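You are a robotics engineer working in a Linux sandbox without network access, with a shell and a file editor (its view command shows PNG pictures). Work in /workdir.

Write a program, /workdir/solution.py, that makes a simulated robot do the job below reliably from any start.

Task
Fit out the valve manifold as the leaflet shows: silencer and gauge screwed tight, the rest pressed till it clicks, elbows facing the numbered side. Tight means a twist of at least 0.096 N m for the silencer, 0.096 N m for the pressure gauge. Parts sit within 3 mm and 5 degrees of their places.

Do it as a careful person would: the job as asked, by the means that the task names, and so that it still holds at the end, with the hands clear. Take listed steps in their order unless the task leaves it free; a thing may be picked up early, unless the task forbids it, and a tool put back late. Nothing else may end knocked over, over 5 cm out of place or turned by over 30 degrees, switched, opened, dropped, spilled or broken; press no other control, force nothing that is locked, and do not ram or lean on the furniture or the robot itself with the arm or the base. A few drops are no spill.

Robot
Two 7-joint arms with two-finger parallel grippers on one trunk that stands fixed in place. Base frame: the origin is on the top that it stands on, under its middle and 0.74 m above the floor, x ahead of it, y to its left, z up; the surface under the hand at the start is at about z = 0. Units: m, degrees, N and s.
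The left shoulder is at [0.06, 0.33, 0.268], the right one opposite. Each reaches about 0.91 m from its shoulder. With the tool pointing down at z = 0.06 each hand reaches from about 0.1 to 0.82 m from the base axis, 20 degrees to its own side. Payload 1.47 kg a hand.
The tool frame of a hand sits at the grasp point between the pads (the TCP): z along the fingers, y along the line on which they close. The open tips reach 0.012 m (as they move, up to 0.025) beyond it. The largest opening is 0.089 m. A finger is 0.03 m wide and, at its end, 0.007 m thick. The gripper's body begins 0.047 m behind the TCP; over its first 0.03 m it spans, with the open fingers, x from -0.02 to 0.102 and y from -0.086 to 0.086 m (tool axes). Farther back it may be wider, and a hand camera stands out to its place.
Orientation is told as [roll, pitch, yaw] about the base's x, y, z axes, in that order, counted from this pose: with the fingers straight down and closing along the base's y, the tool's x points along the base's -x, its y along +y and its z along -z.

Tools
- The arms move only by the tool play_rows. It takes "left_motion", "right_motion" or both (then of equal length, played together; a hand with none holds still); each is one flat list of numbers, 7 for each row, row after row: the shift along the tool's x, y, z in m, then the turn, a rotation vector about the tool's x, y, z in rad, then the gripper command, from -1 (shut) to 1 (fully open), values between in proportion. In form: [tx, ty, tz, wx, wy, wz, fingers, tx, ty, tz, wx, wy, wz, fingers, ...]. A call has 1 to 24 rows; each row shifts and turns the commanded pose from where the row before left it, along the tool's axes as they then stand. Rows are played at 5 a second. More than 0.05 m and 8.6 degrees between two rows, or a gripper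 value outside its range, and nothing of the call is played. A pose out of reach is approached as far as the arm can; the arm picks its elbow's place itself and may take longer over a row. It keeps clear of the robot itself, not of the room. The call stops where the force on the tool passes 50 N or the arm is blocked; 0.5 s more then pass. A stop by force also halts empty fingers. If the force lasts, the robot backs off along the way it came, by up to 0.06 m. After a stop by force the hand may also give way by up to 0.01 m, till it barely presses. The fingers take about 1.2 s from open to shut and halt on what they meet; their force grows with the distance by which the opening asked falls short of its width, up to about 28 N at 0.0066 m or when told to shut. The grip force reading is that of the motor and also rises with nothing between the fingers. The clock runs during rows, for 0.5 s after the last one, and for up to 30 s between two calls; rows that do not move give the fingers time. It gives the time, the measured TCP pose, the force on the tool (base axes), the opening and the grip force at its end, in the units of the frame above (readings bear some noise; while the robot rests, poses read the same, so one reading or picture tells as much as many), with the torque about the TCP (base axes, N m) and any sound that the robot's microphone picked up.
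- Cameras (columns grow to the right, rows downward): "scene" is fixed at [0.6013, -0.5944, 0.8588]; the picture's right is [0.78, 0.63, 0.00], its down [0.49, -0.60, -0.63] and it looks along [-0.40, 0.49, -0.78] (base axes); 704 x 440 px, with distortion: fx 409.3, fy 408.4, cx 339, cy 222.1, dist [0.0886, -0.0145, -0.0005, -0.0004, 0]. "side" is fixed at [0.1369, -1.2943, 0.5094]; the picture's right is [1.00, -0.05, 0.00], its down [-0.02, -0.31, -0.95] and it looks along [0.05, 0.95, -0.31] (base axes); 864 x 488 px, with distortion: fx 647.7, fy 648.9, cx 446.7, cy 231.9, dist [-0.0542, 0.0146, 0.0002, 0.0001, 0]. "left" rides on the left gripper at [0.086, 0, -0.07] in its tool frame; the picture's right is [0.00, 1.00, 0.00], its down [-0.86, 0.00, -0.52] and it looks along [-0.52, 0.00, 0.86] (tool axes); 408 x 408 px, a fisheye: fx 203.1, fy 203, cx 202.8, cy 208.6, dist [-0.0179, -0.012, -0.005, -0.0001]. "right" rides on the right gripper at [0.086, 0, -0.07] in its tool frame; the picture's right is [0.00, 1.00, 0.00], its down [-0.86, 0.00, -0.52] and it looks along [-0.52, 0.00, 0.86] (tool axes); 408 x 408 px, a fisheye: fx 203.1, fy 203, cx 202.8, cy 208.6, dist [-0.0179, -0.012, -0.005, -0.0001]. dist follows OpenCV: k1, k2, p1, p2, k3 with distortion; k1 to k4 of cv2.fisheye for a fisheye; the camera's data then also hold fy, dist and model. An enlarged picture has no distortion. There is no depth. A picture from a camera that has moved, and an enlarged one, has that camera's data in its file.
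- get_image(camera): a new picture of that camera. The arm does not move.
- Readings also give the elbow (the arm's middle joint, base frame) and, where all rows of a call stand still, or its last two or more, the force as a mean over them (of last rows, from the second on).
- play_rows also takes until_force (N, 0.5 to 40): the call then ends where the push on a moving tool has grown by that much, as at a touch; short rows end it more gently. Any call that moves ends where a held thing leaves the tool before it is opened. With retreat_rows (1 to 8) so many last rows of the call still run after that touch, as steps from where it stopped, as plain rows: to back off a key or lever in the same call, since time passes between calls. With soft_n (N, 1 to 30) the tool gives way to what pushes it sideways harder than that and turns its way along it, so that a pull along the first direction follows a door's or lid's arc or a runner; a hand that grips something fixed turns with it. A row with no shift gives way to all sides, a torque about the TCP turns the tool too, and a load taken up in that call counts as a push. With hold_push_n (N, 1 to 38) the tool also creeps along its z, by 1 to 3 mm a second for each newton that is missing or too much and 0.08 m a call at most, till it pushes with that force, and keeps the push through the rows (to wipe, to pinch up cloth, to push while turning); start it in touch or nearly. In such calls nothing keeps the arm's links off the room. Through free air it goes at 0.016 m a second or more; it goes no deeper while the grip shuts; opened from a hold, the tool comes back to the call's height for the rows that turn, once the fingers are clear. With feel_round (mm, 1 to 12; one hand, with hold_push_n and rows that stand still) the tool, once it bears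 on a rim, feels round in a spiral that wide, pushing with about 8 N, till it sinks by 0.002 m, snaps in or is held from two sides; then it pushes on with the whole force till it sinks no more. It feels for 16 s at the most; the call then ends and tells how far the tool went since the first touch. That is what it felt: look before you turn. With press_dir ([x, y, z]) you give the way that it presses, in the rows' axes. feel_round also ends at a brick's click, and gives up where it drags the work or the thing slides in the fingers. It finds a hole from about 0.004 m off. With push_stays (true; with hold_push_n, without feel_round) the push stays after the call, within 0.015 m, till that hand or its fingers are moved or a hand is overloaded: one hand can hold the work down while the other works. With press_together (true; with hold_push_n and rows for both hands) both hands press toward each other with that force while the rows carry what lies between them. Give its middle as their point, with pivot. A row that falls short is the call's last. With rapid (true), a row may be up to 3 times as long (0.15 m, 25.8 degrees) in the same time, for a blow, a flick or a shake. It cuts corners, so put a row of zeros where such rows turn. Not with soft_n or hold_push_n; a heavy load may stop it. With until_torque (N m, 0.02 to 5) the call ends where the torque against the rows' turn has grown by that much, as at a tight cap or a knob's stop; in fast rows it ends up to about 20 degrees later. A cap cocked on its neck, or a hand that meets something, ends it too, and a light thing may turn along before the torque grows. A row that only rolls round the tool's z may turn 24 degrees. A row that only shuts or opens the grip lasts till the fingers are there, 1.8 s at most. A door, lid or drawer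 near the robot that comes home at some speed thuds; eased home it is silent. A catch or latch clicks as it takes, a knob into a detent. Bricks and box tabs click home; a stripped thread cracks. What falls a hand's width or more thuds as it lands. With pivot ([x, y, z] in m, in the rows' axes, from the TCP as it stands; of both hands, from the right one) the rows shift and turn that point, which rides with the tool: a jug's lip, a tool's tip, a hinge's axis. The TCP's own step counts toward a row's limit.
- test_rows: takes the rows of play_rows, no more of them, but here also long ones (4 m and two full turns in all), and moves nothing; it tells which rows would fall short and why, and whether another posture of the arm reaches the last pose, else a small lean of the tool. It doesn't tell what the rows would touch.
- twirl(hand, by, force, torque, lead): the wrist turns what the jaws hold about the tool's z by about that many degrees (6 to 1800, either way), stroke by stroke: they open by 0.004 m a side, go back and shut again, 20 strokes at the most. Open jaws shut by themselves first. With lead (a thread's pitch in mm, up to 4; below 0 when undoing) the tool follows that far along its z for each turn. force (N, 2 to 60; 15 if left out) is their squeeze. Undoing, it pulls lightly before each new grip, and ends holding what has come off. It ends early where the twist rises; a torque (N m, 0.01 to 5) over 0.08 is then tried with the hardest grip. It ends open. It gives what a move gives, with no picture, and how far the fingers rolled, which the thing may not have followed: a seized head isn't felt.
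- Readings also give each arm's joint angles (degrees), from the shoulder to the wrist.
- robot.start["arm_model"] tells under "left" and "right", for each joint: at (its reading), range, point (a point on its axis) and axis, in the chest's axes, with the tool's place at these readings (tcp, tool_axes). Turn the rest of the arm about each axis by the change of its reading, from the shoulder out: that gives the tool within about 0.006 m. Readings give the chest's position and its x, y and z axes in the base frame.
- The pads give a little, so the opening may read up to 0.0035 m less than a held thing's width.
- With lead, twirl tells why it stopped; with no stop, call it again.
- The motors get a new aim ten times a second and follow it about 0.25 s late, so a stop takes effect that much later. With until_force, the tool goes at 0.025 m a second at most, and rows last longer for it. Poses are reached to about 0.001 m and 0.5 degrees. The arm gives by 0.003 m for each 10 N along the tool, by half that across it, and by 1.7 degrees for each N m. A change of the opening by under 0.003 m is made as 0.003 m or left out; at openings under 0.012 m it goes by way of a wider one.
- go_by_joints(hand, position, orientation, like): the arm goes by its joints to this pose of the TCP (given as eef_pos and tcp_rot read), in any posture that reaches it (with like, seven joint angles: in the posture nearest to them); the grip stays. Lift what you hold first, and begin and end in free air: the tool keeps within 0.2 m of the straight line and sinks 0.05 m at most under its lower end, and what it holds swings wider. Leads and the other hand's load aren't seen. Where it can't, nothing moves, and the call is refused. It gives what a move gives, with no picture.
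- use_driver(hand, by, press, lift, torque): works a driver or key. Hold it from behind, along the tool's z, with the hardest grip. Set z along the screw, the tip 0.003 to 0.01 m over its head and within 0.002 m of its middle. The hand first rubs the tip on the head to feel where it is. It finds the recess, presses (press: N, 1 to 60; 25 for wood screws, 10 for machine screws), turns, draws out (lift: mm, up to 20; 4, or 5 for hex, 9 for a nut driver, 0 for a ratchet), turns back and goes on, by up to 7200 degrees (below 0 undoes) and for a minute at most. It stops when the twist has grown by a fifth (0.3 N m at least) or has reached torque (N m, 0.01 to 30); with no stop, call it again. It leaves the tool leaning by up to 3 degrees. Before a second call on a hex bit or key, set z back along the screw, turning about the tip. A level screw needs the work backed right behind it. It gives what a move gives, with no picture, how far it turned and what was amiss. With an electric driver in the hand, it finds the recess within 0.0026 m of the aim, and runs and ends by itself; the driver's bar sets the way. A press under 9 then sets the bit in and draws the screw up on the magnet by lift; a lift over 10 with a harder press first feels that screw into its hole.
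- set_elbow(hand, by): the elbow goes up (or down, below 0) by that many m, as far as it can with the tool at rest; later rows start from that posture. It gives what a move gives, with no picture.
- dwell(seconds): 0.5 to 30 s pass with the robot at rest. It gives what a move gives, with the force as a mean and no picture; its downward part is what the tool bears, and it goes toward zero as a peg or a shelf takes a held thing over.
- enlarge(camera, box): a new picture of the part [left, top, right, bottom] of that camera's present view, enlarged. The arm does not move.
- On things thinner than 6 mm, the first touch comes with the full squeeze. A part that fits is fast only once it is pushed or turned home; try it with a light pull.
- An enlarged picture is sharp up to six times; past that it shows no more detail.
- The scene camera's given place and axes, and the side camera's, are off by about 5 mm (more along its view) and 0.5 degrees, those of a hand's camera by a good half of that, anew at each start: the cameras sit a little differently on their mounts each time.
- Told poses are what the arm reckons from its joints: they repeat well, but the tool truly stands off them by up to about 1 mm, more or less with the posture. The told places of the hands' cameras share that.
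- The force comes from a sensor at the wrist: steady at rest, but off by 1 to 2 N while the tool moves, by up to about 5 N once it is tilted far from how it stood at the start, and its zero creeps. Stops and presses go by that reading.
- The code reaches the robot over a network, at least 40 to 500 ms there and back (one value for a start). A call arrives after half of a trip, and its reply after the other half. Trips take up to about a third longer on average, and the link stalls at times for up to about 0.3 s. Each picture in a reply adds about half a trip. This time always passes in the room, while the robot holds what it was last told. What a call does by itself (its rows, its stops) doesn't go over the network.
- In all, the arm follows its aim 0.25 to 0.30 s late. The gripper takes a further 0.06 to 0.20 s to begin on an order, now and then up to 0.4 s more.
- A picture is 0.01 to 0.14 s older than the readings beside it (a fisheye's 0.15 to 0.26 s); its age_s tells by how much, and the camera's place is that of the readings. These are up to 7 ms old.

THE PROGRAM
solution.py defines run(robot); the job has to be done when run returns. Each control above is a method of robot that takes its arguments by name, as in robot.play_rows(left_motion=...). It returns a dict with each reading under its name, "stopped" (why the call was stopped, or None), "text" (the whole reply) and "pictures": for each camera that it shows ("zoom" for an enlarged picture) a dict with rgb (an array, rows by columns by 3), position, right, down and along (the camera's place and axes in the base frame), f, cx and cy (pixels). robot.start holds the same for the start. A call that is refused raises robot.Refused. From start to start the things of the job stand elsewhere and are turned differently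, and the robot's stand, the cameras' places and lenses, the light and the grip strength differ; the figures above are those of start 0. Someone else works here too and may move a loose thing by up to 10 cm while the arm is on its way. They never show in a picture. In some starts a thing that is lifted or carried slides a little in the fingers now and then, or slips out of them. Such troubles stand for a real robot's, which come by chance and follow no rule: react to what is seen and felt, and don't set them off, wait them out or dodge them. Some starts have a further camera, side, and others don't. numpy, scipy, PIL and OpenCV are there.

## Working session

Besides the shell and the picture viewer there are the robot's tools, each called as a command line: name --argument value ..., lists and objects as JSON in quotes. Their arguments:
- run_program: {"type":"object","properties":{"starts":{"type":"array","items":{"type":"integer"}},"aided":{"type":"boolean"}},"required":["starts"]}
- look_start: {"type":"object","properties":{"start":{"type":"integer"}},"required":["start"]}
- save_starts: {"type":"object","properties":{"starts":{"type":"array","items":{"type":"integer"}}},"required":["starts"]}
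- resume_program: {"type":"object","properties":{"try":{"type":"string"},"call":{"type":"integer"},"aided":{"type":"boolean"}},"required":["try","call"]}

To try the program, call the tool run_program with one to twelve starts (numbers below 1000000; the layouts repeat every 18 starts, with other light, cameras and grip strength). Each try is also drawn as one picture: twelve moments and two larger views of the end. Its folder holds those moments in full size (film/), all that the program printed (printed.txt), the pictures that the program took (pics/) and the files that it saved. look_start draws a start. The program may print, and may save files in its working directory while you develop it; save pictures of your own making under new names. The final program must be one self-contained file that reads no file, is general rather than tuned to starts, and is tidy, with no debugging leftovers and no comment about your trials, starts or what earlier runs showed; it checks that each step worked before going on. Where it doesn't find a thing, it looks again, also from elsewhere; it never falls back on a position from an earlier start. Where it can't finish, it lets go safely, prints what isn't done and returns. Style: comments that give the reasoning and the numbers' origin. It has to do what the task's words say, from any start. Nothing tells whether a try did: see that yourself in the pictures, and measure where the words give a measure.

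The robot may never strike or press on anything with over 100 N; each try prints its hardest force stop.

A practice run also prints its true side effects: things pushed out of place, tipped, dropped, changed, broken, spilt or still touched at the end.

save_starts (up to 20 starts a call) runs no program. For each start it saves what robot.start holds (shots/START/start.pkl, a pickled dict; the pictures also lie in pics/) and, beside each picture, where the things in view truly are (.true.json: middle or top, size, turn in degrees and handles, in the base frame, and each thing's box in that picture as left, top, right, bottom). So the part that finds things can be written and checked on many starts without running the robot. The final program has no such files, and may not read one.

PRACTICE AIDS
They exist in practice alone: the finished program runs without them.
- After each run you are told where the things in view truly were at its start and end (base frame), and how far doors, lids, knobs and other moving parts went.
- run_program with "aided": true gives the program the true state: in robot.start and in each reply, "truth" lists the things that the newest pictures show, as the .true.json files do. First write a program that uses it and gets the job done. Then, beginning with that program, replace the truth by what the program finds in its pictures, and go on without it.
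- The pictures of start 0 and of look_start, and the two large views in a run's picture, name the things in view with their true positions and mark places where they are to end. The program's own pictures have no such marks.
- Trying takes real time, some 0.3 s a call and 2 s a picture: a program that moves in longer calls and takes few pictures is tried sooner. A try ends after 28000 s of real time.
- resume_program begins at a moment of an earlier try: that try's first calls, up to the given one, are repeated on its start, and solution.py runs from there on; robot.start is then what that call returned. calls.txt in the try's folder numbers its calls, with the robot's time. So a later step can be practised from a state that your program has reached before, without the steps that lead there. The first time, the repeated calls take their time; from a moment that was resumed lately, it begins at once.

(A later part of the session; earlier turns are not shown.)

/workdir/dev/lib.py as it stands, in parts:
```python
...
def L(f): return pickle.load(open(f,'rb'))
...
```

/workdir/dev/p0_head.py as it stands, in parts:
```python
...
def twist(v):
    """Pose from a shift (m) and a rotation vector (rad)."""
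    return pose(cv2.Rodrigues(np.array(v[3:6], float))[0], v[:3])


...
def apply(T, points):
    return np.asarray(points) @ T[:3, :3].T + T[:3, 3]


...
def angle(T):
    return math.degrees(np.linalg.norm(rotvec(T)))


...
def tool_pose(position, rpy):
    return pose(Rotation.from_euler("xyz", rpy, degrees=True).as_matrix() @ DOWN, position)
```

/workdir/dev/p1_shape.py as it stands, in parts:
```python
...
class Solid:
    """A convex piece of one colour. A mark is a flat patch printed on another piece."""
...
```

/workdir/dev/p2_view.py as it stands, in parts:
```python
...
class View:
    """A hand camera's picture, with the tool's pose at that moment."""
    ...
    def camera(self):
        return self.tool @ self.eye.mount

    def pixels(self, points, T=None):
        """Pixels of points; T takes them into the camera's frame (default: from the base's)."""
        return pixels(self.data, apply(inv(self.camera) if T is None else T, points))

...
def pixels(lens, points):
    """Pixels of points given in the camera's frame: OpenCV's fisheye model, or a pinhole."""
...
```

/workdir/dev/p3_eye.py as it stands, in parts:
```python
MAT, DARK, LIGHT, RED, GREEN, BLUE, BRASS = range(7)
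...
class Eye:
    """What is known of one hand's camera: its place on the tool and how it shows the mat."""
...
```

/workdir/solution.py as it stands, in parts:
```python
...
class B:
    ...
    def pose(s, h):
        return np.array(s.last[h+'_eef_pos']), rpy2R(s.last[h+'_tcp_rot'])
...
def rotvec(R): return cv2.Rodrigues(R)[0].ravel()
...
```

```bash
cd /workdir; cat > dev/p5_arm.py <<'E'
# ---------------------------------------------------------------- arms

class Trouble(Exception):
    """A step did not go as it should."""


class Arm:
    """One arm's kinematics. Plans keep the third joint at 0, which is the elbow-up posture."""

    def __init__(self, start, hand):
        model = start["arm_model"][hand]
        chest = pose(np.array(start["chest axes"]).T, start["chest position"])
        self.at, self.range = np.array(model["at"]), np.array(model["range"])
        self.points = apply(chest, model["point"])
        self.axes = np.array(model["axis"]) @ chest[:3, :3].T
        self.tool = chest @ pose(Rotation.from_matrix(np.array(model["tool_axes"]).T).as_matrix(), model["tcp"])
        self.shoulder = self.points[0]

    def forward(self, joints):
        """The tool's pose, and a point and the axis of each joint."""
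        T, points, axes = np.eye(4), [], []
        for point, axis, change in zip(self.points, self.axes, np.radians(joints - self.at)):
            points.append(apply(T, point))
            axes.append(T[:3, :3] @ axis)
            R = cv2.Rodrigues(axis * change)[0]
            T = T @ pose(R, point - R @ point)
        return T @ self.tool, np.array(points), np.array(axes)

    def joints(self, T):
        """Joint angles for a tool pose by damped Newton steps, limits aside; None if too far."""
        wrist = apply(T, (0, 0, -0.25)) - self.shoulder
        q = np.array([self.axes[0, 2] * math.degrees(math.atan2(wrist[1], wrist[0])), 0, 0, 120, 0, 60, 0.0])
        now = self.forward(q)
        q[6] = math.degrees(now[2][6] @ rotvec(T @ inv(now[0])))
        free = [0, 1, 3, 4, 5, 6]
        for _ in range(30):
            now, points, axes = self.forward(q)
            error = np.r_[T[:3, 3] - now[:3, 3], 0.3 * rotvec(T @ inv(now))]
            if np.linalg.norm(error) < 2e-4:
                return (q + 180) % 360 - 180 + 360 * (np.arange(7) == 3) * (q > 180)
            J = np.vstack([np.cross(axes, now[:3, 3] - points).T, 0.3 * axes.T])[:, free]
            step = np.degrees(J.T @ np.linalg.solve(J @ J.T + 1e-4 * np.eye(6), error))
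            q[free] += step * min(1, 30 / np.abs(step).max())
        return None

    def reaches(self, T):
        """Whether the pose leaves each joint some room and the elbow still bent."""
        q = self.joints(T)
        return q is not None and q[3] > 35 and bool(np.all((q > self.range[:, 0] + 4) & (q < self.range[:, 1] - 4)))

    def spine(self, joints):
        """Points along the middle of the arm, from its foot to the fingertips and the camera."""
        T, points, _ = self.forward(joints)
        knots = np.vstack([self.shoulder * (1, 1, 0), points[[0, 3, 5, 6]],
                           apply(T, [(0, 0, -0.03), (0.05, 0, -0.07)])])
        return np.concatenate([np.linspace(a, b, 5) for a, b in zip(knots, knots[1:])])


def straight(start, end, step=0.048, swing=8.3):
    """Poses from just after start to end, close enough to be one row each."""
    change = inv(start) @ end
    count = math.ceil(max(np.linalg.norm(change[:3, 3]) / step, angle(change) / swing, 1e-6))
    whole = np.r_[change[:3, 3], rotvec(change)]
    return [start @ twist(whole * k / count) for k in range(1, count + 1)]


class Body:
    """The robot's controls in terms of poses, with the latest readings."""

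    def __init__(self, robot):
        self.robot, self.state = robot, robot.start
        self.arms = {hand: Arm(robot.start, hand) for hand in HANDS}
        self.eyes = {hand: Eye(robot.start["pictures"][hand], self.tool(hand)) for hand in HANDS}
        self.asked = {hand: self.width(hand) for hand in HANDS}

    def call(self, control, **arguments):
        try:
            self.state = getattr(self.robot, control)(**arguments)
        except self.robot.Refused as refusal:
            raise Trouble(f"{control} was refused: {refusal}")
        return self.state

    def tool(self, hand):
        return tool_pose(self.state[hand + "_eef_pos"], self.state[hand + "_tcp_rot"])

    def width(self, hand):
        return self.state[hand + "_grip_width"]

    def force(self, hand):
        return np.array(self.state[hand + "_contact_force"])

    def joints(self, hand):
        return np.array(self.state[hand + "_joint angles"])

    def rows(self, hand, path):
        grip = float(np.clip(2 * self.asked[hand] / WIDEST - 1, -1, 1))
        steps = [inv(a) @ b for a, b in zip([self.tool(hand)] + path, path)]
        return [[*map(float, step[:3, 3]), *map(float, rotvec(step)), grip] for step in steps]

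    def follow(self, paths, **options):
        """Play one path for each hand named. Returns why the motion was stopped, or None."""
        count = max(map(len, paths.values()))
        rows = {hand: self.rows(hand, path + path[-1:] * (count - len(path))) for hand, path in paths.items()}
        for first in range(0, count, 24):
            motions = {hand + "_motion": sum(own[first:first + 24], []) for hand, own in rows.items()}
            if self.call("play_rows", **motions, **options)["stopped"]:
                break
        return self.state["stopped"]

    def line(self, hand, T, step=0.048, **options):
        return self.follow({hand: straight(self.tool(hand), T, step)}, **options)

    def grip(self, hand, width):
        self.asked[hand] = width
        self.follow({hand: [self.tool(hand)]})

    def picture(self, hand, box=None):
        """The hand camera's whole view, or the part in a box of its pixels, enlarged."""
        if box is None:
            picture = self.call("get_image", camera=hand)["pictures"][hand]
        else:
            picture = self.call("enlarge", camera=hand, box=[int(v) for v in box])["pictures"]["zoom"]
        return View(picture, self.tool(hand), self.eyes[hand])

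    def close_up(self, hand, points):
        """An enlarged picture of the points, up to the six times that stay sharp."""
        eye = self.eyes[hand]
        uv = pixels(eye.lens, apply(inv(self.tool(hand) @ eye.mount), points))
        half = np.clip(np.ptp(uv, axis=0).max() / 2, eye.size / 12, eye.size / 3)
        middle = np.clip((uv.min(0) + uv.max(0)) / 2, half, eye.size - 1 - half)
        return self.picture(hand, np.r_[middle - half, middle + half])
E
cat > dev/p4_parts.py <<'E'
# ---------------------------------------------------------------- the gripper

WIDEST = 0.0888


def tips(width):
    """How far the fingertips reach beyond the TCP: they ride on links 55 mm long."""
    return math.sqrt(0.055 ** 2 - (width / 2 - 0.0089) ** 2) - 0.030


def hand_outline(width):
    """What the hands' cameras see of a gripper: pads, fingers and the edge of its body."""
    def slab(side, half, inner, outer, end, radius):
        arc = [(half - radius + radius * math.cos(a), end - radius + radius * math.sin(a))
               for a in np.radians([0, 30, 60, 90])] + [(half, -37)]
        return Solid(DARK, [(s * x, side * (width / 2 / MM + y), tips(width) / MM + z)
                            for x, z in arc for s in (-1, 1) for y in (inner, outer)])

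    return [slab(side, *size) for side in (-1, 1)
            for size in ((14.6, -0.2, 1.8, -0.95, 2.7), (16, 1.3, 6.2, 0, 3.9), (16, 1.3, 7.4, -9.2, 0.5))] \
        + [box(LIGHT, (5, 24.7), (-24, 24), (-76, -46.5))]
E
cat > dev/build.sh <<'E'
#!/bin/bash
# usage: build.sh [extra dev files]
cd /workdir/dev
cat p[0-9]*.py > ../solution.py
for f in "$@"; do printf '\n\n' >> ../solution.py; cat $f >> ../solution.py; done
python3 -c "import ast;ast.parse(open('/workdir/solution.py').read())" && wc -l ../solution.py
E
chmod +x dev/build.sh; tail -c 50 dev/p3_eye.py | od -c | tail -3; printf '\n\n' >> dev/p4_parts.py;  printf '\n\n' >> dev/p5_arm.py
cat > dev/e8.py <<'E'
import pickle,time
def sweep(b,h,goal):
    arm=b.arms[h]; T0=b.tool(h); q0=arm.joints(T0); q1=arm.joints(goal)
    q0[6]+=360*round((b.joints(h)[6]-q0[6])/360)
    for n in range(1,200):
        path=[arm.forward(q0+(q1-q0)*k/n)[0] for k in range(1,n)]+[goal]
        for k,T in enumerate(path): T[2,3]=T0[2,3]+(goal[2,3]-T0[2,3])*(k+1)/n
        st=[inv(a)@c for a,c in zip([T0]+path,path)]
        if max(angle(s) for s in st)<8.4 and max(np.linalg.norm(s[:3,3]) for s in st)<0.049: return path
def run(robot):
    b=Body(robot); D={'start':dict(robot.start),'views':[]}
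    def shot(h,tag,box=None,pts=None):
        v=b.picture(h,box) if pts is None else b.close_up(h,pts)
        T=b.tool(h); D['views'].append(dict(h=h,tag=tag,pic=v.data,pose=(T[:3,3],T[:3,:3]),q=b.joints(h),w=b.width(h),truth=b.state.get('truth')))
    for k,y in enumerate((0.58,0.35,0.12)):
        b.follow({h:sweep(b,h,tool_pose((0.29,SIDE[h]*(y+0.086),0.30),(0,0,90*SIDE[h]))) for h in HANDS})
        for h in HANDS:
            if k==0:
                t=b.state['t']; q=b.joints(h); T=b.tool(h); b.call('set_elbow',hand=h,by=0.2); print(h,q,b.joints(h),b.arms[h].joints(T).round(),'%.1f'%(b.state['t']-t),((b.tool(h)-T)[:3,3]*1000).round(1),b.state['stopped'])
            shot(h,'s%d'%k)
    for h in HANDS: shot(h,'fingers',[101,130,305,334])
    print(b.joints('left'),b.joints('right'),b.state['t'])
    pickle.dump(D,open('survey.pkl','wb'))
E
dev/build.sh e8.py
cat > /tmp/t.py <<'E'
exec(open('/workdir/dev/lib.py').read())
np.set_printoptions(suppress=True,linewidth=150,precision=3)
st=L('shots/1/start.pkl')
for h in HANDS:
    a=Arm(st,h)
    for y in (0.58,0.35,0.12):
        t=time.time(); print(a.joints(tool_pose((0.29,SIDE[h]*(y+0.086),0.30),(0,0,90*SIDE[h]))),time.time()-t)
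    for yaw in range(-180,180,45): print(yaw,a.joints(tool_pose((0.3,0,0.05),(0,0,yaw))))
print(tips(0.0888),tips(0.072),tips(0.02),tips(0))
E
python3 /tmp/t.py
```

```text
0000040   y   p   e   (   n   p   .   f   l   o   a   t   3   2   )  \n
0000060  \n  \n
0000062
487 ../solution.py
[ -55.561  -13.934    0.     119.687   -0.004   74.243 -145.585] 0.005085468292236328
[ -24.687  -45.435    0.     142.366   -0.006   83.067 -114.71 ] 0.00394439697265625
[ 28.356 -43.65    0.    141.436  -0.005  82.213 -61.667] 0.0033881664276123047
-180 [ 53.99    7.543   0.    141.723   0.003  30.737  53.958]
-135 [ 53.992   7.543   0.    141.722   0.003  30.737  98.96 ]
-90 [ 53.992   7.545   0.    141.719   0.003  30.738 143.961]
-45 [  53.992    7.547    0.     141.717    0.003   30.739 -171.04 ]
0 [  53.99     7.548    0.     141.715    0.003   30.739 -126.041]
45 [ 53.988   7.547   0.    141.716   0.003  30.739 -81.043]
90 [ 53.987   7.545   0.    141.719   0.003  30.738 -36.044]
135 [ 53.988   7.543   0.    141.722   0.003  30.738   8.957]
[ -55.657  -13.918    0.     119.664    0.003   74.251 -145.641] 0.0027794837951660156
[ -24.817  -45.46     0.     142.369    0.005   83.089 -114.803] 0.0037794113159179688
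[ 28.28  -43.737   0.    141.472   0.005  82.264 -61.706] 0.0035979747772216797
-180 [ 53.964   7.487   0.    141.793   0.006  30.72   53.979]
-135 [ 53.954   7.485   0.    141.796   0.006  30.719   8.97 ]
-90 [ 53.946   7.49    0.    141.788   0.006  30.722 -36.039]
-45 [ 53.944   7.501   0.    141.774   0.006  30.725 -81.041]
0 [  53.95     7.509    0.     141.762    0.006   30.729 -126.035]
45 [  53.959    7.512    0.     141.759    0.006   30.729 -171.026]
90 [ 53.967   7.506   0.    141.767   0.006  30.727 143.982]
135 [ 53.969   7.496   0.    141.781   0.006  30.724  98.984]
0.012008927622589934 0.01786010865010651 0.024988998899779943 0.024275132427291228
```

run_program --starts '[36,37,38,39,40,41,42,43,44]' --aided true

```text
start 36: the program crashed; ended at 6 s after 3 calls; force stops 0; side effects: none; picture: runs/010_start36/film.png
truly, at the start (base frame, m): solenoid valve middle [0.464, 0.3, 0.01], turned -128.0 degrees; solenoid valve middle [0.43, 0.078, 0.01], turned 3.0 degrees; solenoid valve middle [0.165, 0.183, 0.01], turned 14.0 degrees; blanking plate middle [0.295, 0.426, 0.009], turned -8.0 degrees; solenoid valve middle [0.348, 0.308, 0.01], turned 8.0 degrees; elbow fitting middle [0.431, -0.173, 0.007], turned 139.0 degrees; elbow fitting middle [0.085, -0.208, 0.007], turned -160.0 degrees; elbow fitting middle [0.394, -0.076, 0.007], turned 120.0 degrees; elbow fitting middle [0.489, -0.317, 0.007], turned 114.0 degrees; port stopper middle [0.312, -0.447, 0.007], turned -65.0 degrees; pressure gauge middle [0.205, -0.324, 0.02], turned 154.0 degrees; silencer middle [0.256, -0.411, 0.008], turned -27.0 degrees; leaflet middle [0.641, -0.041, 0.133], turned -76.0 degrees
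truly, at the end (base frame, m): solenoid valve middle [0.464, 0.3, 0.01], turned -128.0 degrees; solenoid valve middle [0.43, 0.078, 0.01], turned 3.0 degrees; solenoid valve middle [0.165, 0.183, 0.01], turned 14.0 degrees; blanking plate middle [0.295, 0.426, 0.009], turned -8.0 degrees; solenoid valve middle [0.348, 0.308, 0.01], turned 8.0 degrees; elbow fitting middle [0.431, -0.173, 0.007], turned 139.0 degrees; elbow fitting middle [0.085, -0.208, 0.007], turned -160.0 degrees; elbow fitting middle [0.394, -0.076, 0.007], turned 120.0 degrees; elbow fitting middle [0.489, -0.317, 0.007], turned 114.0 degrees; port stopper middle [0.312, -0.447, 0.007], turned -65.0 degrees; pressure gauge middle [0.205, -0.324, 0.02], turned 154.0 degrees; silencer middle [0.256, -0.411, 0.008], turned -27.0 degrees
left [  18.6  -32.9  -58.7  117.9  -27.9   81.9 -121.2] [ -31.8  -14.9  -20.9  119.5   -5.5   74.6 -140.8] [ -56.  -14.    0.  119.   -0.   75. -146.] 1.9 [ 0.8 -1.  -0.9] None
Traceback (most recent call last):
  File "solution.py", line 484, in run
    shot(h,'s%d'%k)
    ~~~~^^^^^^^^^^^
  File "solution.py", line 477, in shot
    v=b.picture(h,box) if pts is None else b.close_up(h,pts)
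      ~~~~~~~~~^^^^^^^
  File "solution.py", line 452, in picture
    return View(picture, self.tool(hand), self.eyes[hand])
                         ~~~~~~~~~^^^^^^
  File "solution.py", line 413, in tool
    return tool_pose(self.state[hand + "_eef_pos"], self.state[hand + "_tcp_rot"])
                     ~~~~~~~~~~^^^^^^^^^^^^^^^^^^^
KeyError: 'left_eef_pos'

start 37: the program crashed; ended at 9 s after 4 calls; force stops 0; side effects: none; picture: runs/010_start37/film.png
truly, at the start (base frame, m): solenoid valve middle [0.264, 0.325, 0.01], turned -72.0 degrees; solenoid valve middle [0.161, 0.446, 0.01], turned 17.0 degrees; solenoid valve middle [0.433, 0.262, 0.01], turned 130.0 degrees; blanking plate middle [0.457, 0.457, 0.009], turned -76.0 degrees; solenoid valve middle [0.458, 0.126, 0.01], turned 98.0 degrees; elbow fitting middle [0.171, 0.075, 0.007], turned 97.0 degrees; elbow fitting middle [0.547, -0.317, 0.007], turned 22.0 degrees; elbow fitting middle [0.203, -0.366, 0.007], turned 40.0 degrees; elbow fitting middle [0.457, -0.045, 0.007], turned 122.0 degrees; port stopper middle [0.203, 0.02, 0.007], turned 46.0 degrees; pressure gauge middle [0.41, -0.131, 0.02], turned -70.0 degrees; silencer middle [0.219, -0.021, 0.008], turned 143.0 degrees; leaflet middle [0.65, -0.063, 0.133], turned -91.0 degrees; bench bin middle [0.725, 0.54, 0.03], turned -87.0 degrees
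truly, at the end (base frame, m): solenoid valve middle [0.264, 0.325, 0.01], turned -72.0 degrees; solenoid valve middle [0.161, 0.446, 0.01], turned 17.0 degrees; solenoid valve middle [0.433, 0.262, 0.01], turned 130.0 degrees; blanking plate middle [0.457, 0.457, 0.009], turned -76.0 degrees; solenoid valve middle [0.458, 0.126, 0.01], turned 98.0 degrees; elbow fitting middle [0.171, 0.075, 0.007], turned 97.0 degrees; elbow fitting middle [0.547, -0.317, 0.007], turned 22.0 degrees; elbow fitting middle [0.203, -0.366, 0.007], turned 40.0 degrees; elbow fitting middle [0.457, -0.045, 0.007], turned 122.0 degrees; port stopper middle [0.203, 0.02, 0.007], turned 46.0 degrees; pressure gauge middle [0.41, -0.131, 0.02], turned -70.0 degrees; silencer middle [0.219, -0.021, 0.008], turned 143.0 degrees
left [ -26.3  -15.4  -25.9  119.3   -6.8   75.  -139.8] [ -26.3  -15.4  -25.9  119.3   -6.8   75.  -139.6] [ -56.  -14.    0.  119.    0.   75. -146.] 0.9 [ 0.1 -0.1 -0.2] None
Traceback (most recent call last):
  File "solution.py", line 484, in run
    shot(h,'s%d'%k)
    ~~~~^^^^^^^^^^^
  File "solution.py", line 477, in shot
    v=b.picture(h,box) if pts is None else b.close_up(h,pts)
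      ~~~~~~~~~^^^^^^^
  File "solution.py", line 452, in picture
    return View(picture, self.tool(hand), self.eyes[hand])
                         ~~~~~~~~~^^^^^^
  File "solution.py", line 413, in tool
    return tool_pose(self.state[hand + "_eef_pos"], self.state[hand + "_tcp_rot"])
                     ~~~~~~~~~~^^^^^^^^^^^^^^^^^^^
KeyError: 'left_eef_pos'

start 38: the program crashed; ended at 6 s after 3 calls; force stops 0; side effects: none; picture: runs/010_start38/film.png
truly, at the start (base frame, m): solenoid valve middle [0.4, 0.194, 0.01], turned 55.0 degrees; solenoid valve middle [0.293, 0.196, 0.01], turned -38.0 degrees; solenoid valve middle [0.415, 0.101, 0.01], turned 47.0 degrees; blanking plate middle [0.32, 0.404, 0.009], turned -72.0 degrees; solenoid valve middle [0.191, 0.255, 0.01], turned -147.0 degrees; elbow fitting middle [0.42, -0.538, 0.007], turned 75.0 degrees; elbow fitting middle [0.239, -0.274, 0.007], turned -150.0 degrees; elbow fitting middle [0.455, -0.379, 0.007], turned -62.0 degrees; elbow fitting middle [0.244, -0.56, 0.007], turned -25.0 degrees; port stopper middle [0.411, -0.095, 0.007], turned -89.0 degrees; pressure gauge middle [0.358, -0.552, 0.02], turned 12.0 degrees; silencer middle [0.395, -0.436, 0.008], turned -8.0 degrees; leaflet middle [0.624, -0.081, 0.133], turned -97.0 degrees
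truly, at the end (base frame, m): solenoid valve middle [0.4, 0.194, 0.01], turned 55.0 degrees; solenoid valve middle [0.293, 0.196, 0.01], turned -38.0 degrees; solenoid valve middle [0.415, 0.101, 0.01], turned 47.0 degrees; blanking plate middle [0.32, 0.404, 0.009], turned -72.0 degrees; solenoid valve middle [0.191, 0.255, 0.01], turned -147.0 degrees; elbow fitting middle [0.42, -0.538, 0.007], turned 75.0 degrees; elbow fitting middle [0.239, -0.274, 0.007], turned -150.0 degrees; elbow fitting middle [0.455, -0.379, 0.007], turned -62.0 degrees; elbow fitting middle [0.244, -0.56, 0.007], turned -25.0 degrees; port stopper middle [0.411, -0.095, 0.007], turned -89.0 degrees; pressure gauge middle [0.358, -0.552, 0.02], turned 12.0 degrees; silencer middle [0.395, -0.436, 0.008], turned -8.0 degrees; undrilled tube middle [0.39, 0.95, 0.03], turned -90.0 degrees; undrilled tube middle [0.45, 0.95, 0.03], turned -90.0 degrees
left [  19.5  -33.7  -59.   118.1  -28.5   82.1 -120.5] [ -19.9  -16.7  -31.1  119.7   -8.9   74.8 -137.6] [ -56.  -14.    0.  120.    0.   74. -146.] 1.5 [0.8 0.1 0.1] None
Traceback (most recent call last):
  File "solution.py", line 484, in run
    shot(h,'s%d'%k)
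    ~~~~^^^^^^^^^^^
  File "solution.py", line 477, in shot
    v=b.picture(h,box) if pts is None else b.close_up(h,pts)
      ~~~~~~~~~^^^^^^^
  File "solution.py", line 452, in picture
    return View(picture, self.tool(hand), self.eyes[hand])
                         ~~~~~~~~~^^^^^^
  File "solution.py", line 413, in tool
    return tool_pose(self.state[hand + "_eef_pos"], self.state[hand + "_tcp_rot"])
                     ~~~~~~~~~~^^^^^^^^^^^^^^^^^^^
KeyError: 'left_eef_pos'

start 39: the program crashed; ended at 6 s after 3 calls; force stops 0; side effects: none; picture: runs/010_start39/film.png
truly, at the start (base frame, m): solenoid valve middle [0.281, 0.38, 0.01], turned -40.0 degrees; solenoid valve middle [0.428, 0.268, 0.01], turned -174.0 degrees; solenoid valve middle [0.422, 0.047, 0.01], turned 174.0 degrees; blanking plate middle [0.309, 0.242, 0.009], turned -163.0 degrees; solenoid valve middle [0.161, 0.158, 0.01], turned -138.0 degrees; elbow fitting middle [0.529, -0.316, 0.007], turned -150.0 degrees; elbow fitting middle [0.459, -0.365, 0.007], turned -80.0 degrees; elbow fitting middle [0.163, -0.14, 0.007], turned 119.0 degrees; elbow fitting middle [0.463, -0.253, 0.007], turned 66.0 degrees; port stopper middle [0.466, -0.11, 0.007], turned -133.0 degrees; pressure gauge middle [0.383, -0.225, 0.02], turned -82.0 degrees; silencer middle [0.459, -0.028, 0.008], turned -68.0 degrees; leaflet middle [0.627, 0.023, 0.133], turned -85.0 degrees
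truly, at the end (base frame, m): solenoid valve middle [0.281, 0.38, 0.01], turned -40.0 degrees; solenoid valve middle [0.428, 0.268, 0.01], turned -174.0 degrees; solenoid valve middle [0.422, 0.047, 0.01], turned 174.0 degrees; blanking plate middle [0.309, 0.242, 0.009], turned -163.0 degrees; solenoid valve middle [0.161, 0.158, 0.01], turned -138.0 degrees; elbow fitting middle [0.529, -0.316, 0.007], turned -150.0 degrees; elbow fitting middle [0.459, -0.365, 0.007], turned -80.0 degrees; elbow fitting middle [0.163, -0.14, 0.007], turned 119.0 degrees; elbow fitting middle [0.463, -0.253, 0.007], turned 66.0 degrees; port stopper middle [0.466, -0.11, 0.007], turned -133.0 degrees; pressure gauge middle [0.383, -0.225, 0.02], turned -82.0 degrees; silencer middle [0.459, -0.028, 0.008], turned -68.0 degrees; undrilled tube middle [0.39, 1.0, 0.03], turned -90.0 degrees
left [  -0.2  -21.5  -47.2  118.8  -16.    76.8 -131.7] [  -9.8  -18.5  -39.7  119.   -12.    75.8 -135.2] [ -55.  -14.    0.  119.   -0.   74. -146.] 1.3 [ 0.2 -0.1  0.2] None
Traceback (most recent call last):
  File "solution.py", line 484, in run
    shot(h,'s%d'%k)
    ~~~~^^^^^^^^^^^
  File "solution.py", line 477, in shot
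    v=b.picture(h,box) if pts is None else b.close_up(h,pts)
      ~~~~~~~~~^^^^^^^
  File "solution.py", line 452, in picture
    return View(picture, self.tool(hand), self.eyes[hand])
                         ~~~~~~~~~^^^^^^
  File "solution.py", line 413, in tool
    return tool_pose(self.state[hand + "_eef_pos"], self.state[hand + "_tcp_rot"])
                     ~~~~~~~~~~^^^^^^^^^^^^^^^^^^^
KeyError: 'left_eef_pos'

start 40: the program crashed; ended at 6 s after 3 calls; force stops 0; side effects: none; picture: runs/010_start40/film.png
truly, at the start (base frame, m): solenoid valve middle [0.41, 0.164, 0.01], turned 150.0 degrees; solenoid valve middle [0.427, -0.029, 0.01], turned -25.0 degrees; solenoid valve middle [0.148, 0.19, 0.01], turned -126.0 degrees; blanking plate middle [0.324, 0.103, 0.009], turned -124.0 degrees; solenoid valve middle [0.195, -0.119, 0.01], turned -113.0 degrees; elbow fitting middle [0.43, -0.617, 0.007], turned -163.0 degrees; elbow fitting middle [0.44, -0.389, 0.007], turned -138.0 degrees; elbow fitting middle [0.153, -0.527, 0.007], turned -96.0 degrees; elbow fitting middle [0.188, -0.377, 0.007], turned -48.0 degrees; port stopper middle [0.429, -0.188, 0.007], turned 17.0 degrees; pressure gauge middle [0.397, -0.313, 0.02], turned 119.0 degrees; silencer middle [0.19, -0.567, 0.008], turned -103.0 degrees; leaflet middle [0.616, -0.241, 0.133], turned -101.0 degrees; bench bin middle [0.725, 0.34, 0.03], turned -87.0 degrees
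truly, at the end (base frame, m): solenoid valve middle [0.41, 0.164, 0.01], turned 150.0 degrees; solenoid valve middle [0.427, -0.029, 0.01], turned -25.0 degrees; solenoid valve middle [0.148, 0.19, 0.01], turned -126.0 degrees; blanking plate middle [0.324, 0.103, 0.009], turned -124.0 degrees; solenoid valve middle [0.195, -0.119, 0.01], turned -113.0 degrees; elbow fitting middle [0.43, -0.617, 0.007], turned -163.0 degrees; elbow fitting middle [0.44, -0.389, 0.007], turned -138.0 degrees; elbow fitting middle [0.153, -0.527, 0.007], turned -96.0 degrees; elbow fitting middle [0.188, -0.377, 0.007], turned -48.0 degrees; port stopper middle [0.429, -0.188, 0.007], turned 17.0 degrees; pressure gauge middle [0.397, -0.313, 0.02], turned 119.0 degrees; silencer middle [0.19, -0.567, 0.008], turned -103.0 degrees; undrilled tube middle [0.39, 0.85, 0.03], turned -90.0 degrees; undrilled tube middle [0.45, 0.85, 0.03], turned -90.0 degrees
left [ -17.7  -17.1  -33.   119.5   -9.6   75.  -137.2] [ -17.7  -17.1  -33.   119.5   -9.6   75.  -137.2] [ -55.  -14.    0.  120.   -0.   74. -146.] 1.0 [-0.1  0.1 -0.1] None
Traceback (most recent call last):
  File "solution.py", line 484, in run
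    shot(h,'s%d'%k)
    ~~~~^^^^^^^^^^^
  File "solution.py", line 477, in shot
    v=b.picture(h,box) if pts is None else b.close_up(h,pts)
      ~~~~~~~~~^^^^^^^
  File "solution.py", line 452, in picture
    return View(picture, self.tool(hand), self.eyes[hand])
                         ~~~~~~~~~^^^^^^
  File "solution.py", line 413, in tool
    return tool_pose(self.state[hand + "_eef_pos"], self.state[hand + "_tcp_rot"])
                     ~~~~~~~~~~^^^^^^^^^^^^^^^^^^^
KeyError: 'left_eef_pos'

start 41: the program crashed; ended at 10 s after 4 calls; force stops 0; side effects: none; picture: runs/010_start41/film.png
truly, at the start (base frame, m): solenoid valve middle [0.125, 0.188, 0.01], turned 88.0 degrees; solenoid valve middle [0.172, 0.298, 0.01], turned 138.0 degrees; solenoid valve middle [0.114, 0.459, 0.01], turned -87.0 degrees; blanking plate middle [0.229, 0.418, 0.009], turned -130.0 degrees; solenoid valve middle [0.422, 0.191, 0.01], turned 93.0 degrees; elbow fitting middle [0.194, -0.001, 0.007], turned 155.0 degrees; elbow fitting middle [0.181, -0.145, 0.007], turned -50.0 degrees; elbow fitting middle [0.239, -0.254, 0.007], turned 150.0 degrees; elbow fitting middle [0.442, -0.236, 0.007], turned -138.0 degrees; port stopper middle [0.397, 0.05, 0.007], turned -174.0 degrees; pressure gauge middle [0.359, -0.179, 0.02], turned 24.0 degrees; silencer middle [0.398, -0.016, 0.008], turned -60.0 degrees; leaflet middle [0.634, 0.012, 0.133], turned -78.0 degrees
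truly, at the end (base frame, m): solenoid valve middle [0.125, 0.188, 0.01], turned 88.0 degrees; solenoid valve middle [0.172, 0.298, 0.01], turned 138.0 degrees; solenoid valve middle [0.114, 0.459, 0.01], turned -87.0 degrees; blanking plate middle [0.229, 0.418, 0.009], turned -130.0 degrees; solenoid valve middle [0.422, 0.191, 0.01], turned 93.0 degrees; elbow fitting middle [0.194, -0.001, 0.007], turned 155.0 degrees; elbow fitting middle [0.181, -0.145, 0.007], turned -50.0 degrees; elbow fitting middle [0.239, -0.254, 0.007], turned 150.0 degrees; elbow fitting middle [0.442, -0.236, 0.007], turned -138.0 degrees; port stopper middle [0.397, 0.05, 0.007], turned -174.0 degrees; pressure gauge middle [0.359, -0.179, 0.02], turned 24.0 degrees; silencer middle [0.398, -0.016, 0.008], turned -60.0 degrees
left [  -4.4  -20.2  -44.   119.2  -14.1   76.  -133.4] [ -17.2  -16.9  -33.6  119.4   -9.4   75.  -137.4] [ -56.  -14.    0.  120.    0.   74. -146.] 1.2 [ 0.1 -0.2 -0.1] None
Traceback (most recent call last):
  File "solution.py", line 484, in run
    shot(h,'s%d'%k)
    ~~~~^^^^^^^^^^^
  File "solution.py", line 477, in shot
    v=b.picture(h,box) if pts is None else b.close_up(h,pts)
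      ~~~~~~~~~^^^^^^^
  File "solution.py", line 452, in picture
    return View(picture, self.tool(hand), self.eyes[hand])
                         ~~~~~~~~~^^^^^^
  File "solution.py", line 413, in tool
    return tool_pose(self.state[hand + "_eef_pos"], self.state[hand + "_tcp_rot"])
                     ~~~~~~~~~~^^^^^^^^^^^^^^^^^^^
KeyError: 'left_eef_pos'

start 42: the program crashed; ended at 7 s after 3 calls; force stops 0; side effects: none; picture: runs/010_start42/film.png
truly, at the start (base frame, m): solenoid valve middle [0.386, 0.095, 0.01], turned 147.0 degrees; solenoid valve middle [0.251, 0.275, 0.01], turned -161.0 degrees; solenoid valve middle [0.467, 0.024, 0.01], turned -153.0 degrees; blanking plate middle [0.429, 0.303, 0.009], turned -83.0 degrees; solenoid valve middle [0.41, 0.425, 0.01], turned 66.0 degrees; elbow fitting middle [0.498, -0.127, 0.007], turned 90.0 degrees; elbow fitting middle [0.421, -0.165, 0.007], turned -117.0 degrees; elbow fitting middle [0.365, -0.567, 0.007], turned 114.0 degrees; elbow fitting middle [0.11, -0.215, 0.007], turned -146.0 degrees; port stopper middle [0.453, -0.267, 0.007], turned 30.0 degrees; pressure gauge middle [0.24, -0.421, 0.02], turned 24.0 degrees; silencer middle [0.246, -0.482, 0.008], turned -154.0 degrees; leaflet middle [0.648, -0.052, 0.133], turned -94.0 degrees
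truly, at the end (base frame, m): solenoid valve middle [0.386, 0.095, 0.01], turned 147.0 degrees; solenoid valve middle [0.251, 0.275, 0.01], turned -161.0 degrees; solenoid valve middle [0.467, 0.024, 0.01], turned -153.0 degrees; blanking plate middle [0.429, 0.303, 0.009], turned -83.0 degrees; solenoid valve middle [0.41, 0.425, 0.01], turned 66.0 degrees; elbow fitting middle [0.498, -0.127, 0.007], turned 90.0 degrees; elbow fitting middle [0.421, -0.165, 0.007], turned -117.0 degrees; elbow fitting middle [0.365, -0.567, 0.007], turned 114.0 degrees; elbow fitting middle [0.11, -0.215, 0.007], turned -146.0 degrees; port stopper middle [0.453, -0.267, 0.007], turned 30.0 degrees; pressure gauge middle [0.24, -0.421, 0.02], turned 24.0 degrees; silencer middle [0.246, -0.482, 0.008], turned -154.0 degrees; undrilled tube middle [0.39, 0.95, 0.03], turned -90.0 degrees; undrilled tube middle [0.45, 0.95, 0.03], turned -90.0 degrees
left [  13.6  -29.2  -56.   118.6  -24.4   79.7 -124.1] [ -23.5  -16.1  -28.   119.6   -7.8   74.7 -138.6] [ -55.  -14.    0.  120.   -0.   74. -145.] 1.7 [ 0.4 -0.2  0.2] None
Traceback (most recent call last):
  File "solution.py", line 484, in run
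    shot(h,'s%d'%k)
    ~~~~^^^^^^^^^^^
  File "solution.py", line 477, in shot
    v=b.picture(h,box) if pts is None else b.close_up(h,pts)
      ~~~~~~~~~^^^^^^^
  File "solution.py", line 452, in picture
    return View(picture, self.tool(hand), self.eyes[hand])
                         ~~~~~~~~~^^^^^^
  File "solution.py", line 413, in tool
    return tool_pose(self.state[hand + "_eef_pos"], self.state[hand + "_tcp_rot"])
                     ~~~~~~~~~~^^^^^^^^^^^^^^^^^^^
KeyError: 'left_eef_pos'

start 43: the program crashed; ended at 5 s after 3 calls; force stops 0; side effects: none; picture: runs/010_start43/film.png
truly, at the start (base frame, m): solenoid valve middle [0.482, 0.311, 0.01], turned 123.0 degrees; solenoid valve middle [0.324, 0.255, 0.01], turned -57.0 degrees; solenoid valve middle [0.448, 0.084, 0.01], turned 50.0 degrees; blanking plate middle [0.4, 0.445, 0.009], turned -146.0 degrees; solenoid valve middle [0.105, 0.218, 0.01], turned -152.0 degrees; elbow fitting middle [0.183, -0.519, 0.007], turned -86.0 degrees; elbow fitting middle [0.346, -0.276, 0.01], turned -97.0 degrees; elbow fitting middle [0.482, -0.589, 0.007], turned 38.0 degrees; elbow fitting middle [0.517, -0.353, 0.007], turned -72.0 degrees; port stopper middle [0.148, -0.239, 0.007], turned 105.0 degrees; pressure gauge middle [0.215, -0.393, 0.02], turned -105.0 degrees; silencer middle [0.438, -0.193, 0.008], turned -46.0 degrees; leaflet middle [0.638, 0.028, 0.133], turned -96.0 degrees
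truly, at the end (base frame, m): solenoid valve middle [0.482, 0.311, 0.01], turned 123.0 degrees; solenoid valve middle [0.324, 0.255, 0.01], turned -57.0 degrees; solenoid valve middle [0.448, 0.084, 0.01], turned 50.0 degrees; blanking plate middle [0.4, 0.445, 0.009], turned -146.0 degrees; solenoid valve middle [0.105, 0.218, 0.01], turned -152.0 degrees; elbow fitting middle [0.183, -0.519, 0.007], turned -86.0 degrees; elbow fitting middle [0.482, -0.589, 0.007], turned 38.0 degrees; elbow fitting middle [0.517, -0.353, 0.007], turned -72.0 degrees; port stopper middle [0.148, -0.239, 0.007], turned 105.0 degrees; pressure gauge middle [0.215, -0.393, 0.02], turned -105.0 degrees; silencer middle [0.438, -0.193, 0.008], turned -46.0 degrees; undrilled tube middle [0.39, 0.95, 0.03], turned -90.0 degrees; undrilled tube middle [0.45, 0.95, 0.03], turned -90.0 degrees
left [   0.   -21.5  -47.3  118.8  -16.    76.9 -131.5] [ -10.2  -18.4  -39.4  119.2  -12.    75.7 -135.1] [ -56.  -14.    0.  119.    0.   75. -146.] 1.1 [ 0.  -0.3  0. ] None
Traceback (most recent call last):
  File "solution.py", line 484, in run
    shot(h,'s%d'%k)
    ~~~~^^^^^^^^^^^
  File "solution.py", line 477, in shot
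    v=b.picture(h,box) if pts is None else b.close_up(h,pts)
      ~~~~~~~~~^^^^^^^
  File "solution.py", line 452, in picture
    return View(picture, self.tool(hand), self.eyes[hand])
                         ~~~~~~~~~^^^^^^
  File "solution.py", line 413, in tool
    return tool_pose(self.state[hand + "_eef_pos"], self.state[hand + "_tcp_rot"])
                     ~~~~~~~~~~^^^^^^^^^^^^^^^^^^^
KeyError: 'left_eef_pos'

start 44: the program crashed; ended at 5 s after 3 calls; force stops 0; side effects: none; picture: runs/010_start44/film.png
truly, at the start (base frame, m): solenoid valve middle [0.41, 0.197, 0.01], turned 72.0 degrees; solenoid valve middle [0.259, 0.22, 0.01], turned 158.0 degrees; solenoid valve middle [0.364, 0.335, 0.01], turned -144.0 degrees; blanking plate middle [0.521, 0.422, 0.009], turned -55.0 degrees; solenoid valve middle [0.441, -0.035, 0.01], turned 159.0 degrees; elbow fitting middle [0.201, -0.055, 0.007], turned 151.0 degrees; elbow fitting middle [0.474, -0.434, 0.007], turned 117.0 degrees; elbow fitting middle [0.17, -0.365, 0.007], turned 60.0 degrees; elbow fitting middle [0.428, -0.2, 0.007], turned 134.0 degrees; port stopper middle [0.224, -0.303, 0.007], turned -73.0 degrees; pressure gauge middle [0.293, -0.559, 0.02], turned -90.0 degrees; silencer middle [0.338, -0.288, 0.008], turned -95.0 degrees; leaflet middle [0.602, -0.174, 0.133], turned -91.0 degrees
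truly, at the end (base frame, m): solenoid valve middle [0.41, 0.197, 0.01], turned 72.0 degrees; solenoid valve middle [0.259, 0.22, 0.01], turned 158.0 degrees; solenoid valve middle [0.364, 0.335, 0.01], turned -144.0 degrees; blanking plate middle [0.521, 0.422, 0.009], turned -55.0 degrees; solenoid valve middle [0.441, -0.035, 0.01], turned 159.0 degrees; elbow fitting middle [0.201, -0.055, 0.007], turned 151.0 degrees; elbow fitting middle [0.474, -0.434, 0.007], turned 117.0 degrees; elbow fitting middle [0.17, -0.365, 0.007], turned 60.0 degrees; elbow fitting middle [0.428, -0.2, 0.007], turned 134.0 degrees; port stopper middle [0.224, -0.303, 0.007], turned -73.0 degrees; pressure gauge middle [0.293, -0.559, 0.02], turned -90.0 degrees; silencer middle [0.338, -0.288, 0.008], turned -95.0 degrees; undrilled tube middle [0.39, 0.95, 0.03], turned -90.0 degrees; undrilled tube middle [0.45, 0.95, 0.03], turned -90.0 degrees
left [  15.4  -30.8  -57.   118.6  -25.9   80.3 -123. ] [ -13.8  -17.8  -36.3  119.5  -10.8   75.2 -136.1] [ -56.  -14.    0.  120.    0.   74. -146.] 1.3 [ 1.2 -0.5 -0.1] None
Traceback (most recent call last):
  File "solution.py", line 484, in run
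    shot(h,'s%d'%k)
    ~~~~^^^^^^^^^^^
  File "solution.py", line 477, in shot
    v=b.picture(h,box) if pts is None else b.close_up(h,pts)
      ~~~~~~~~~^^^^^^^
  File "solution.py", line 452, in picture
    return View(picture, self.tool(hand), self.eyes[hand])
                         ~~~~~~~~~^^^^^^
  File "solution.py", line 413, in tool
    return tool_pose(self.state[hand + "_eef_pos"], self.state[hand + "_tcp_rot"])
                     ~~~~~~~~~~^^^^^^^^^^^^^^^^^^^
KeyError: 'left_eef_pos'
```

```bash
cd /workdir; python3 - <<'E'
import re
s=open('dev/p5_arm.py').read()
s=s.replace('''self.robot, self.state = robot, robot.start''','''self.robot, self.state = robot, dict(robot.start)''')
s=s.replace('''            self.state = getattr(self.robot, control)(**arguments)
''','''            self.state.update(getattr(self.robot, control)(**arguments))
''')
open('dev/p5_arm.py','w').write(s)
E
dev/build.sh e8.py; rm -rf runs/010_*
```

```text
487 ../solution.py
```

run_program --starts '[53]' --aided true

```text
start 53: the program ran to its end; ended at 16 s after 14 calls; force stops 0; side effects: none; picture: runs/011_start53/film.png
truly, at the start (base frame, m): solenoid valve middle [0.138, 0.723, 0.01], turned 141.0 degrees; solenoid valve middle [0.121, 0.452, 0.01], turned 30.0 degrees; solenoid valve middle [0.336, 0.563, 0.01], turned -119.0 degrees; blanking plate middle [0.23, 0.575, 0.009], turned -155.0 degrees; solenoid valve middle [0.317, 0.439, 0.01], turned 7.0 degrees; elbow fitting middle [0.061, -0.1, 0.007], turned 46.0 degrees; elbow fitting middle [0.067, -0.192, 0.007], turned -176.0 degrees; elbow fitting middle [0.155, 0.155, 0.007], turned -154.0 degrees; elbow fitting middle [0.357, 0.196, 0.007], turned 104.0 degrees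; port stopper middle [0.092, 0.026, 0.007], turned 129.0 degrees; pressure gauge middle [0.262, -0.036, 0.016], turned 0.0 degrees; silencer middle [0.343, 0.112, 0.008], turned 40.0 degrees; leaflet middle [0.597, 0.176, 0.133], turned -107.0 degrees
truly, at the end (base frame, m): solenoid valve middle [0.138, 0.723, 0.01], turned 141.0 degrees; solenoid valve middle [0.121, 0.452, 0.01], turned 30.0 degrees; solenoid valve middle [0.336, 0.563, 0.01], turned -119.0 degrees; blanking plate middle [0.23, 0.575, 0.009], turned -155.0 degrees; solenoid valve middle [0.317, 0.439, 0.01], turned 7.0 degrees; elbow fitting middle [0.061, -0.1, 0.007], turned 46.0 degrees; elbow fitting middle [0.067, -0.192, 0.007], turned -176.0 degrees; elbow fitting middle [0.155, 0.155, 0.007], turned -154.0 degrees; elbow fitting middle [0.357, 0.196, 0.007], turned 104.0 degrees; port stopper middle [0.092, 0.026, 0.007], turned 129.0 degrees; pressure gauge middle [0.262, -0.036, 0.016], turned 0.0 degrees; silencer middle [0.343, 0.112, 0.008], turned 40.0 degrees; leaflet middle [0.597, 0.176, 0.133], turned -107.0 degrees
left [  -1.8  -21.2  -46.   119.1  -15.3   76.4 -132.4] [ -11.2  -18.4  -38.6  119.4  -11.6   75.4 -135.4] [ -56.  -14.    0.  120.    0.   74. -146.] 1.1 [ 0.  -0.2 -0.2] None
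right [  -6.3  -19.7  -42.5  119.2  -13.4   76.1 -133.9] [ -20.1  -16.6  -31.2  119.5   -8.7   75.2 -138.1] [ -56.  -14.    0.  120.    0.   74. -146.] 1.4 [-0.2 -0.1  0.3] None
[  3.5 -46.3  17.5 141.1  11.9  84.  -75.5] [ -3.7 -48.   21.6 140.7  15.8  85.3 -80. ] 14.8
```

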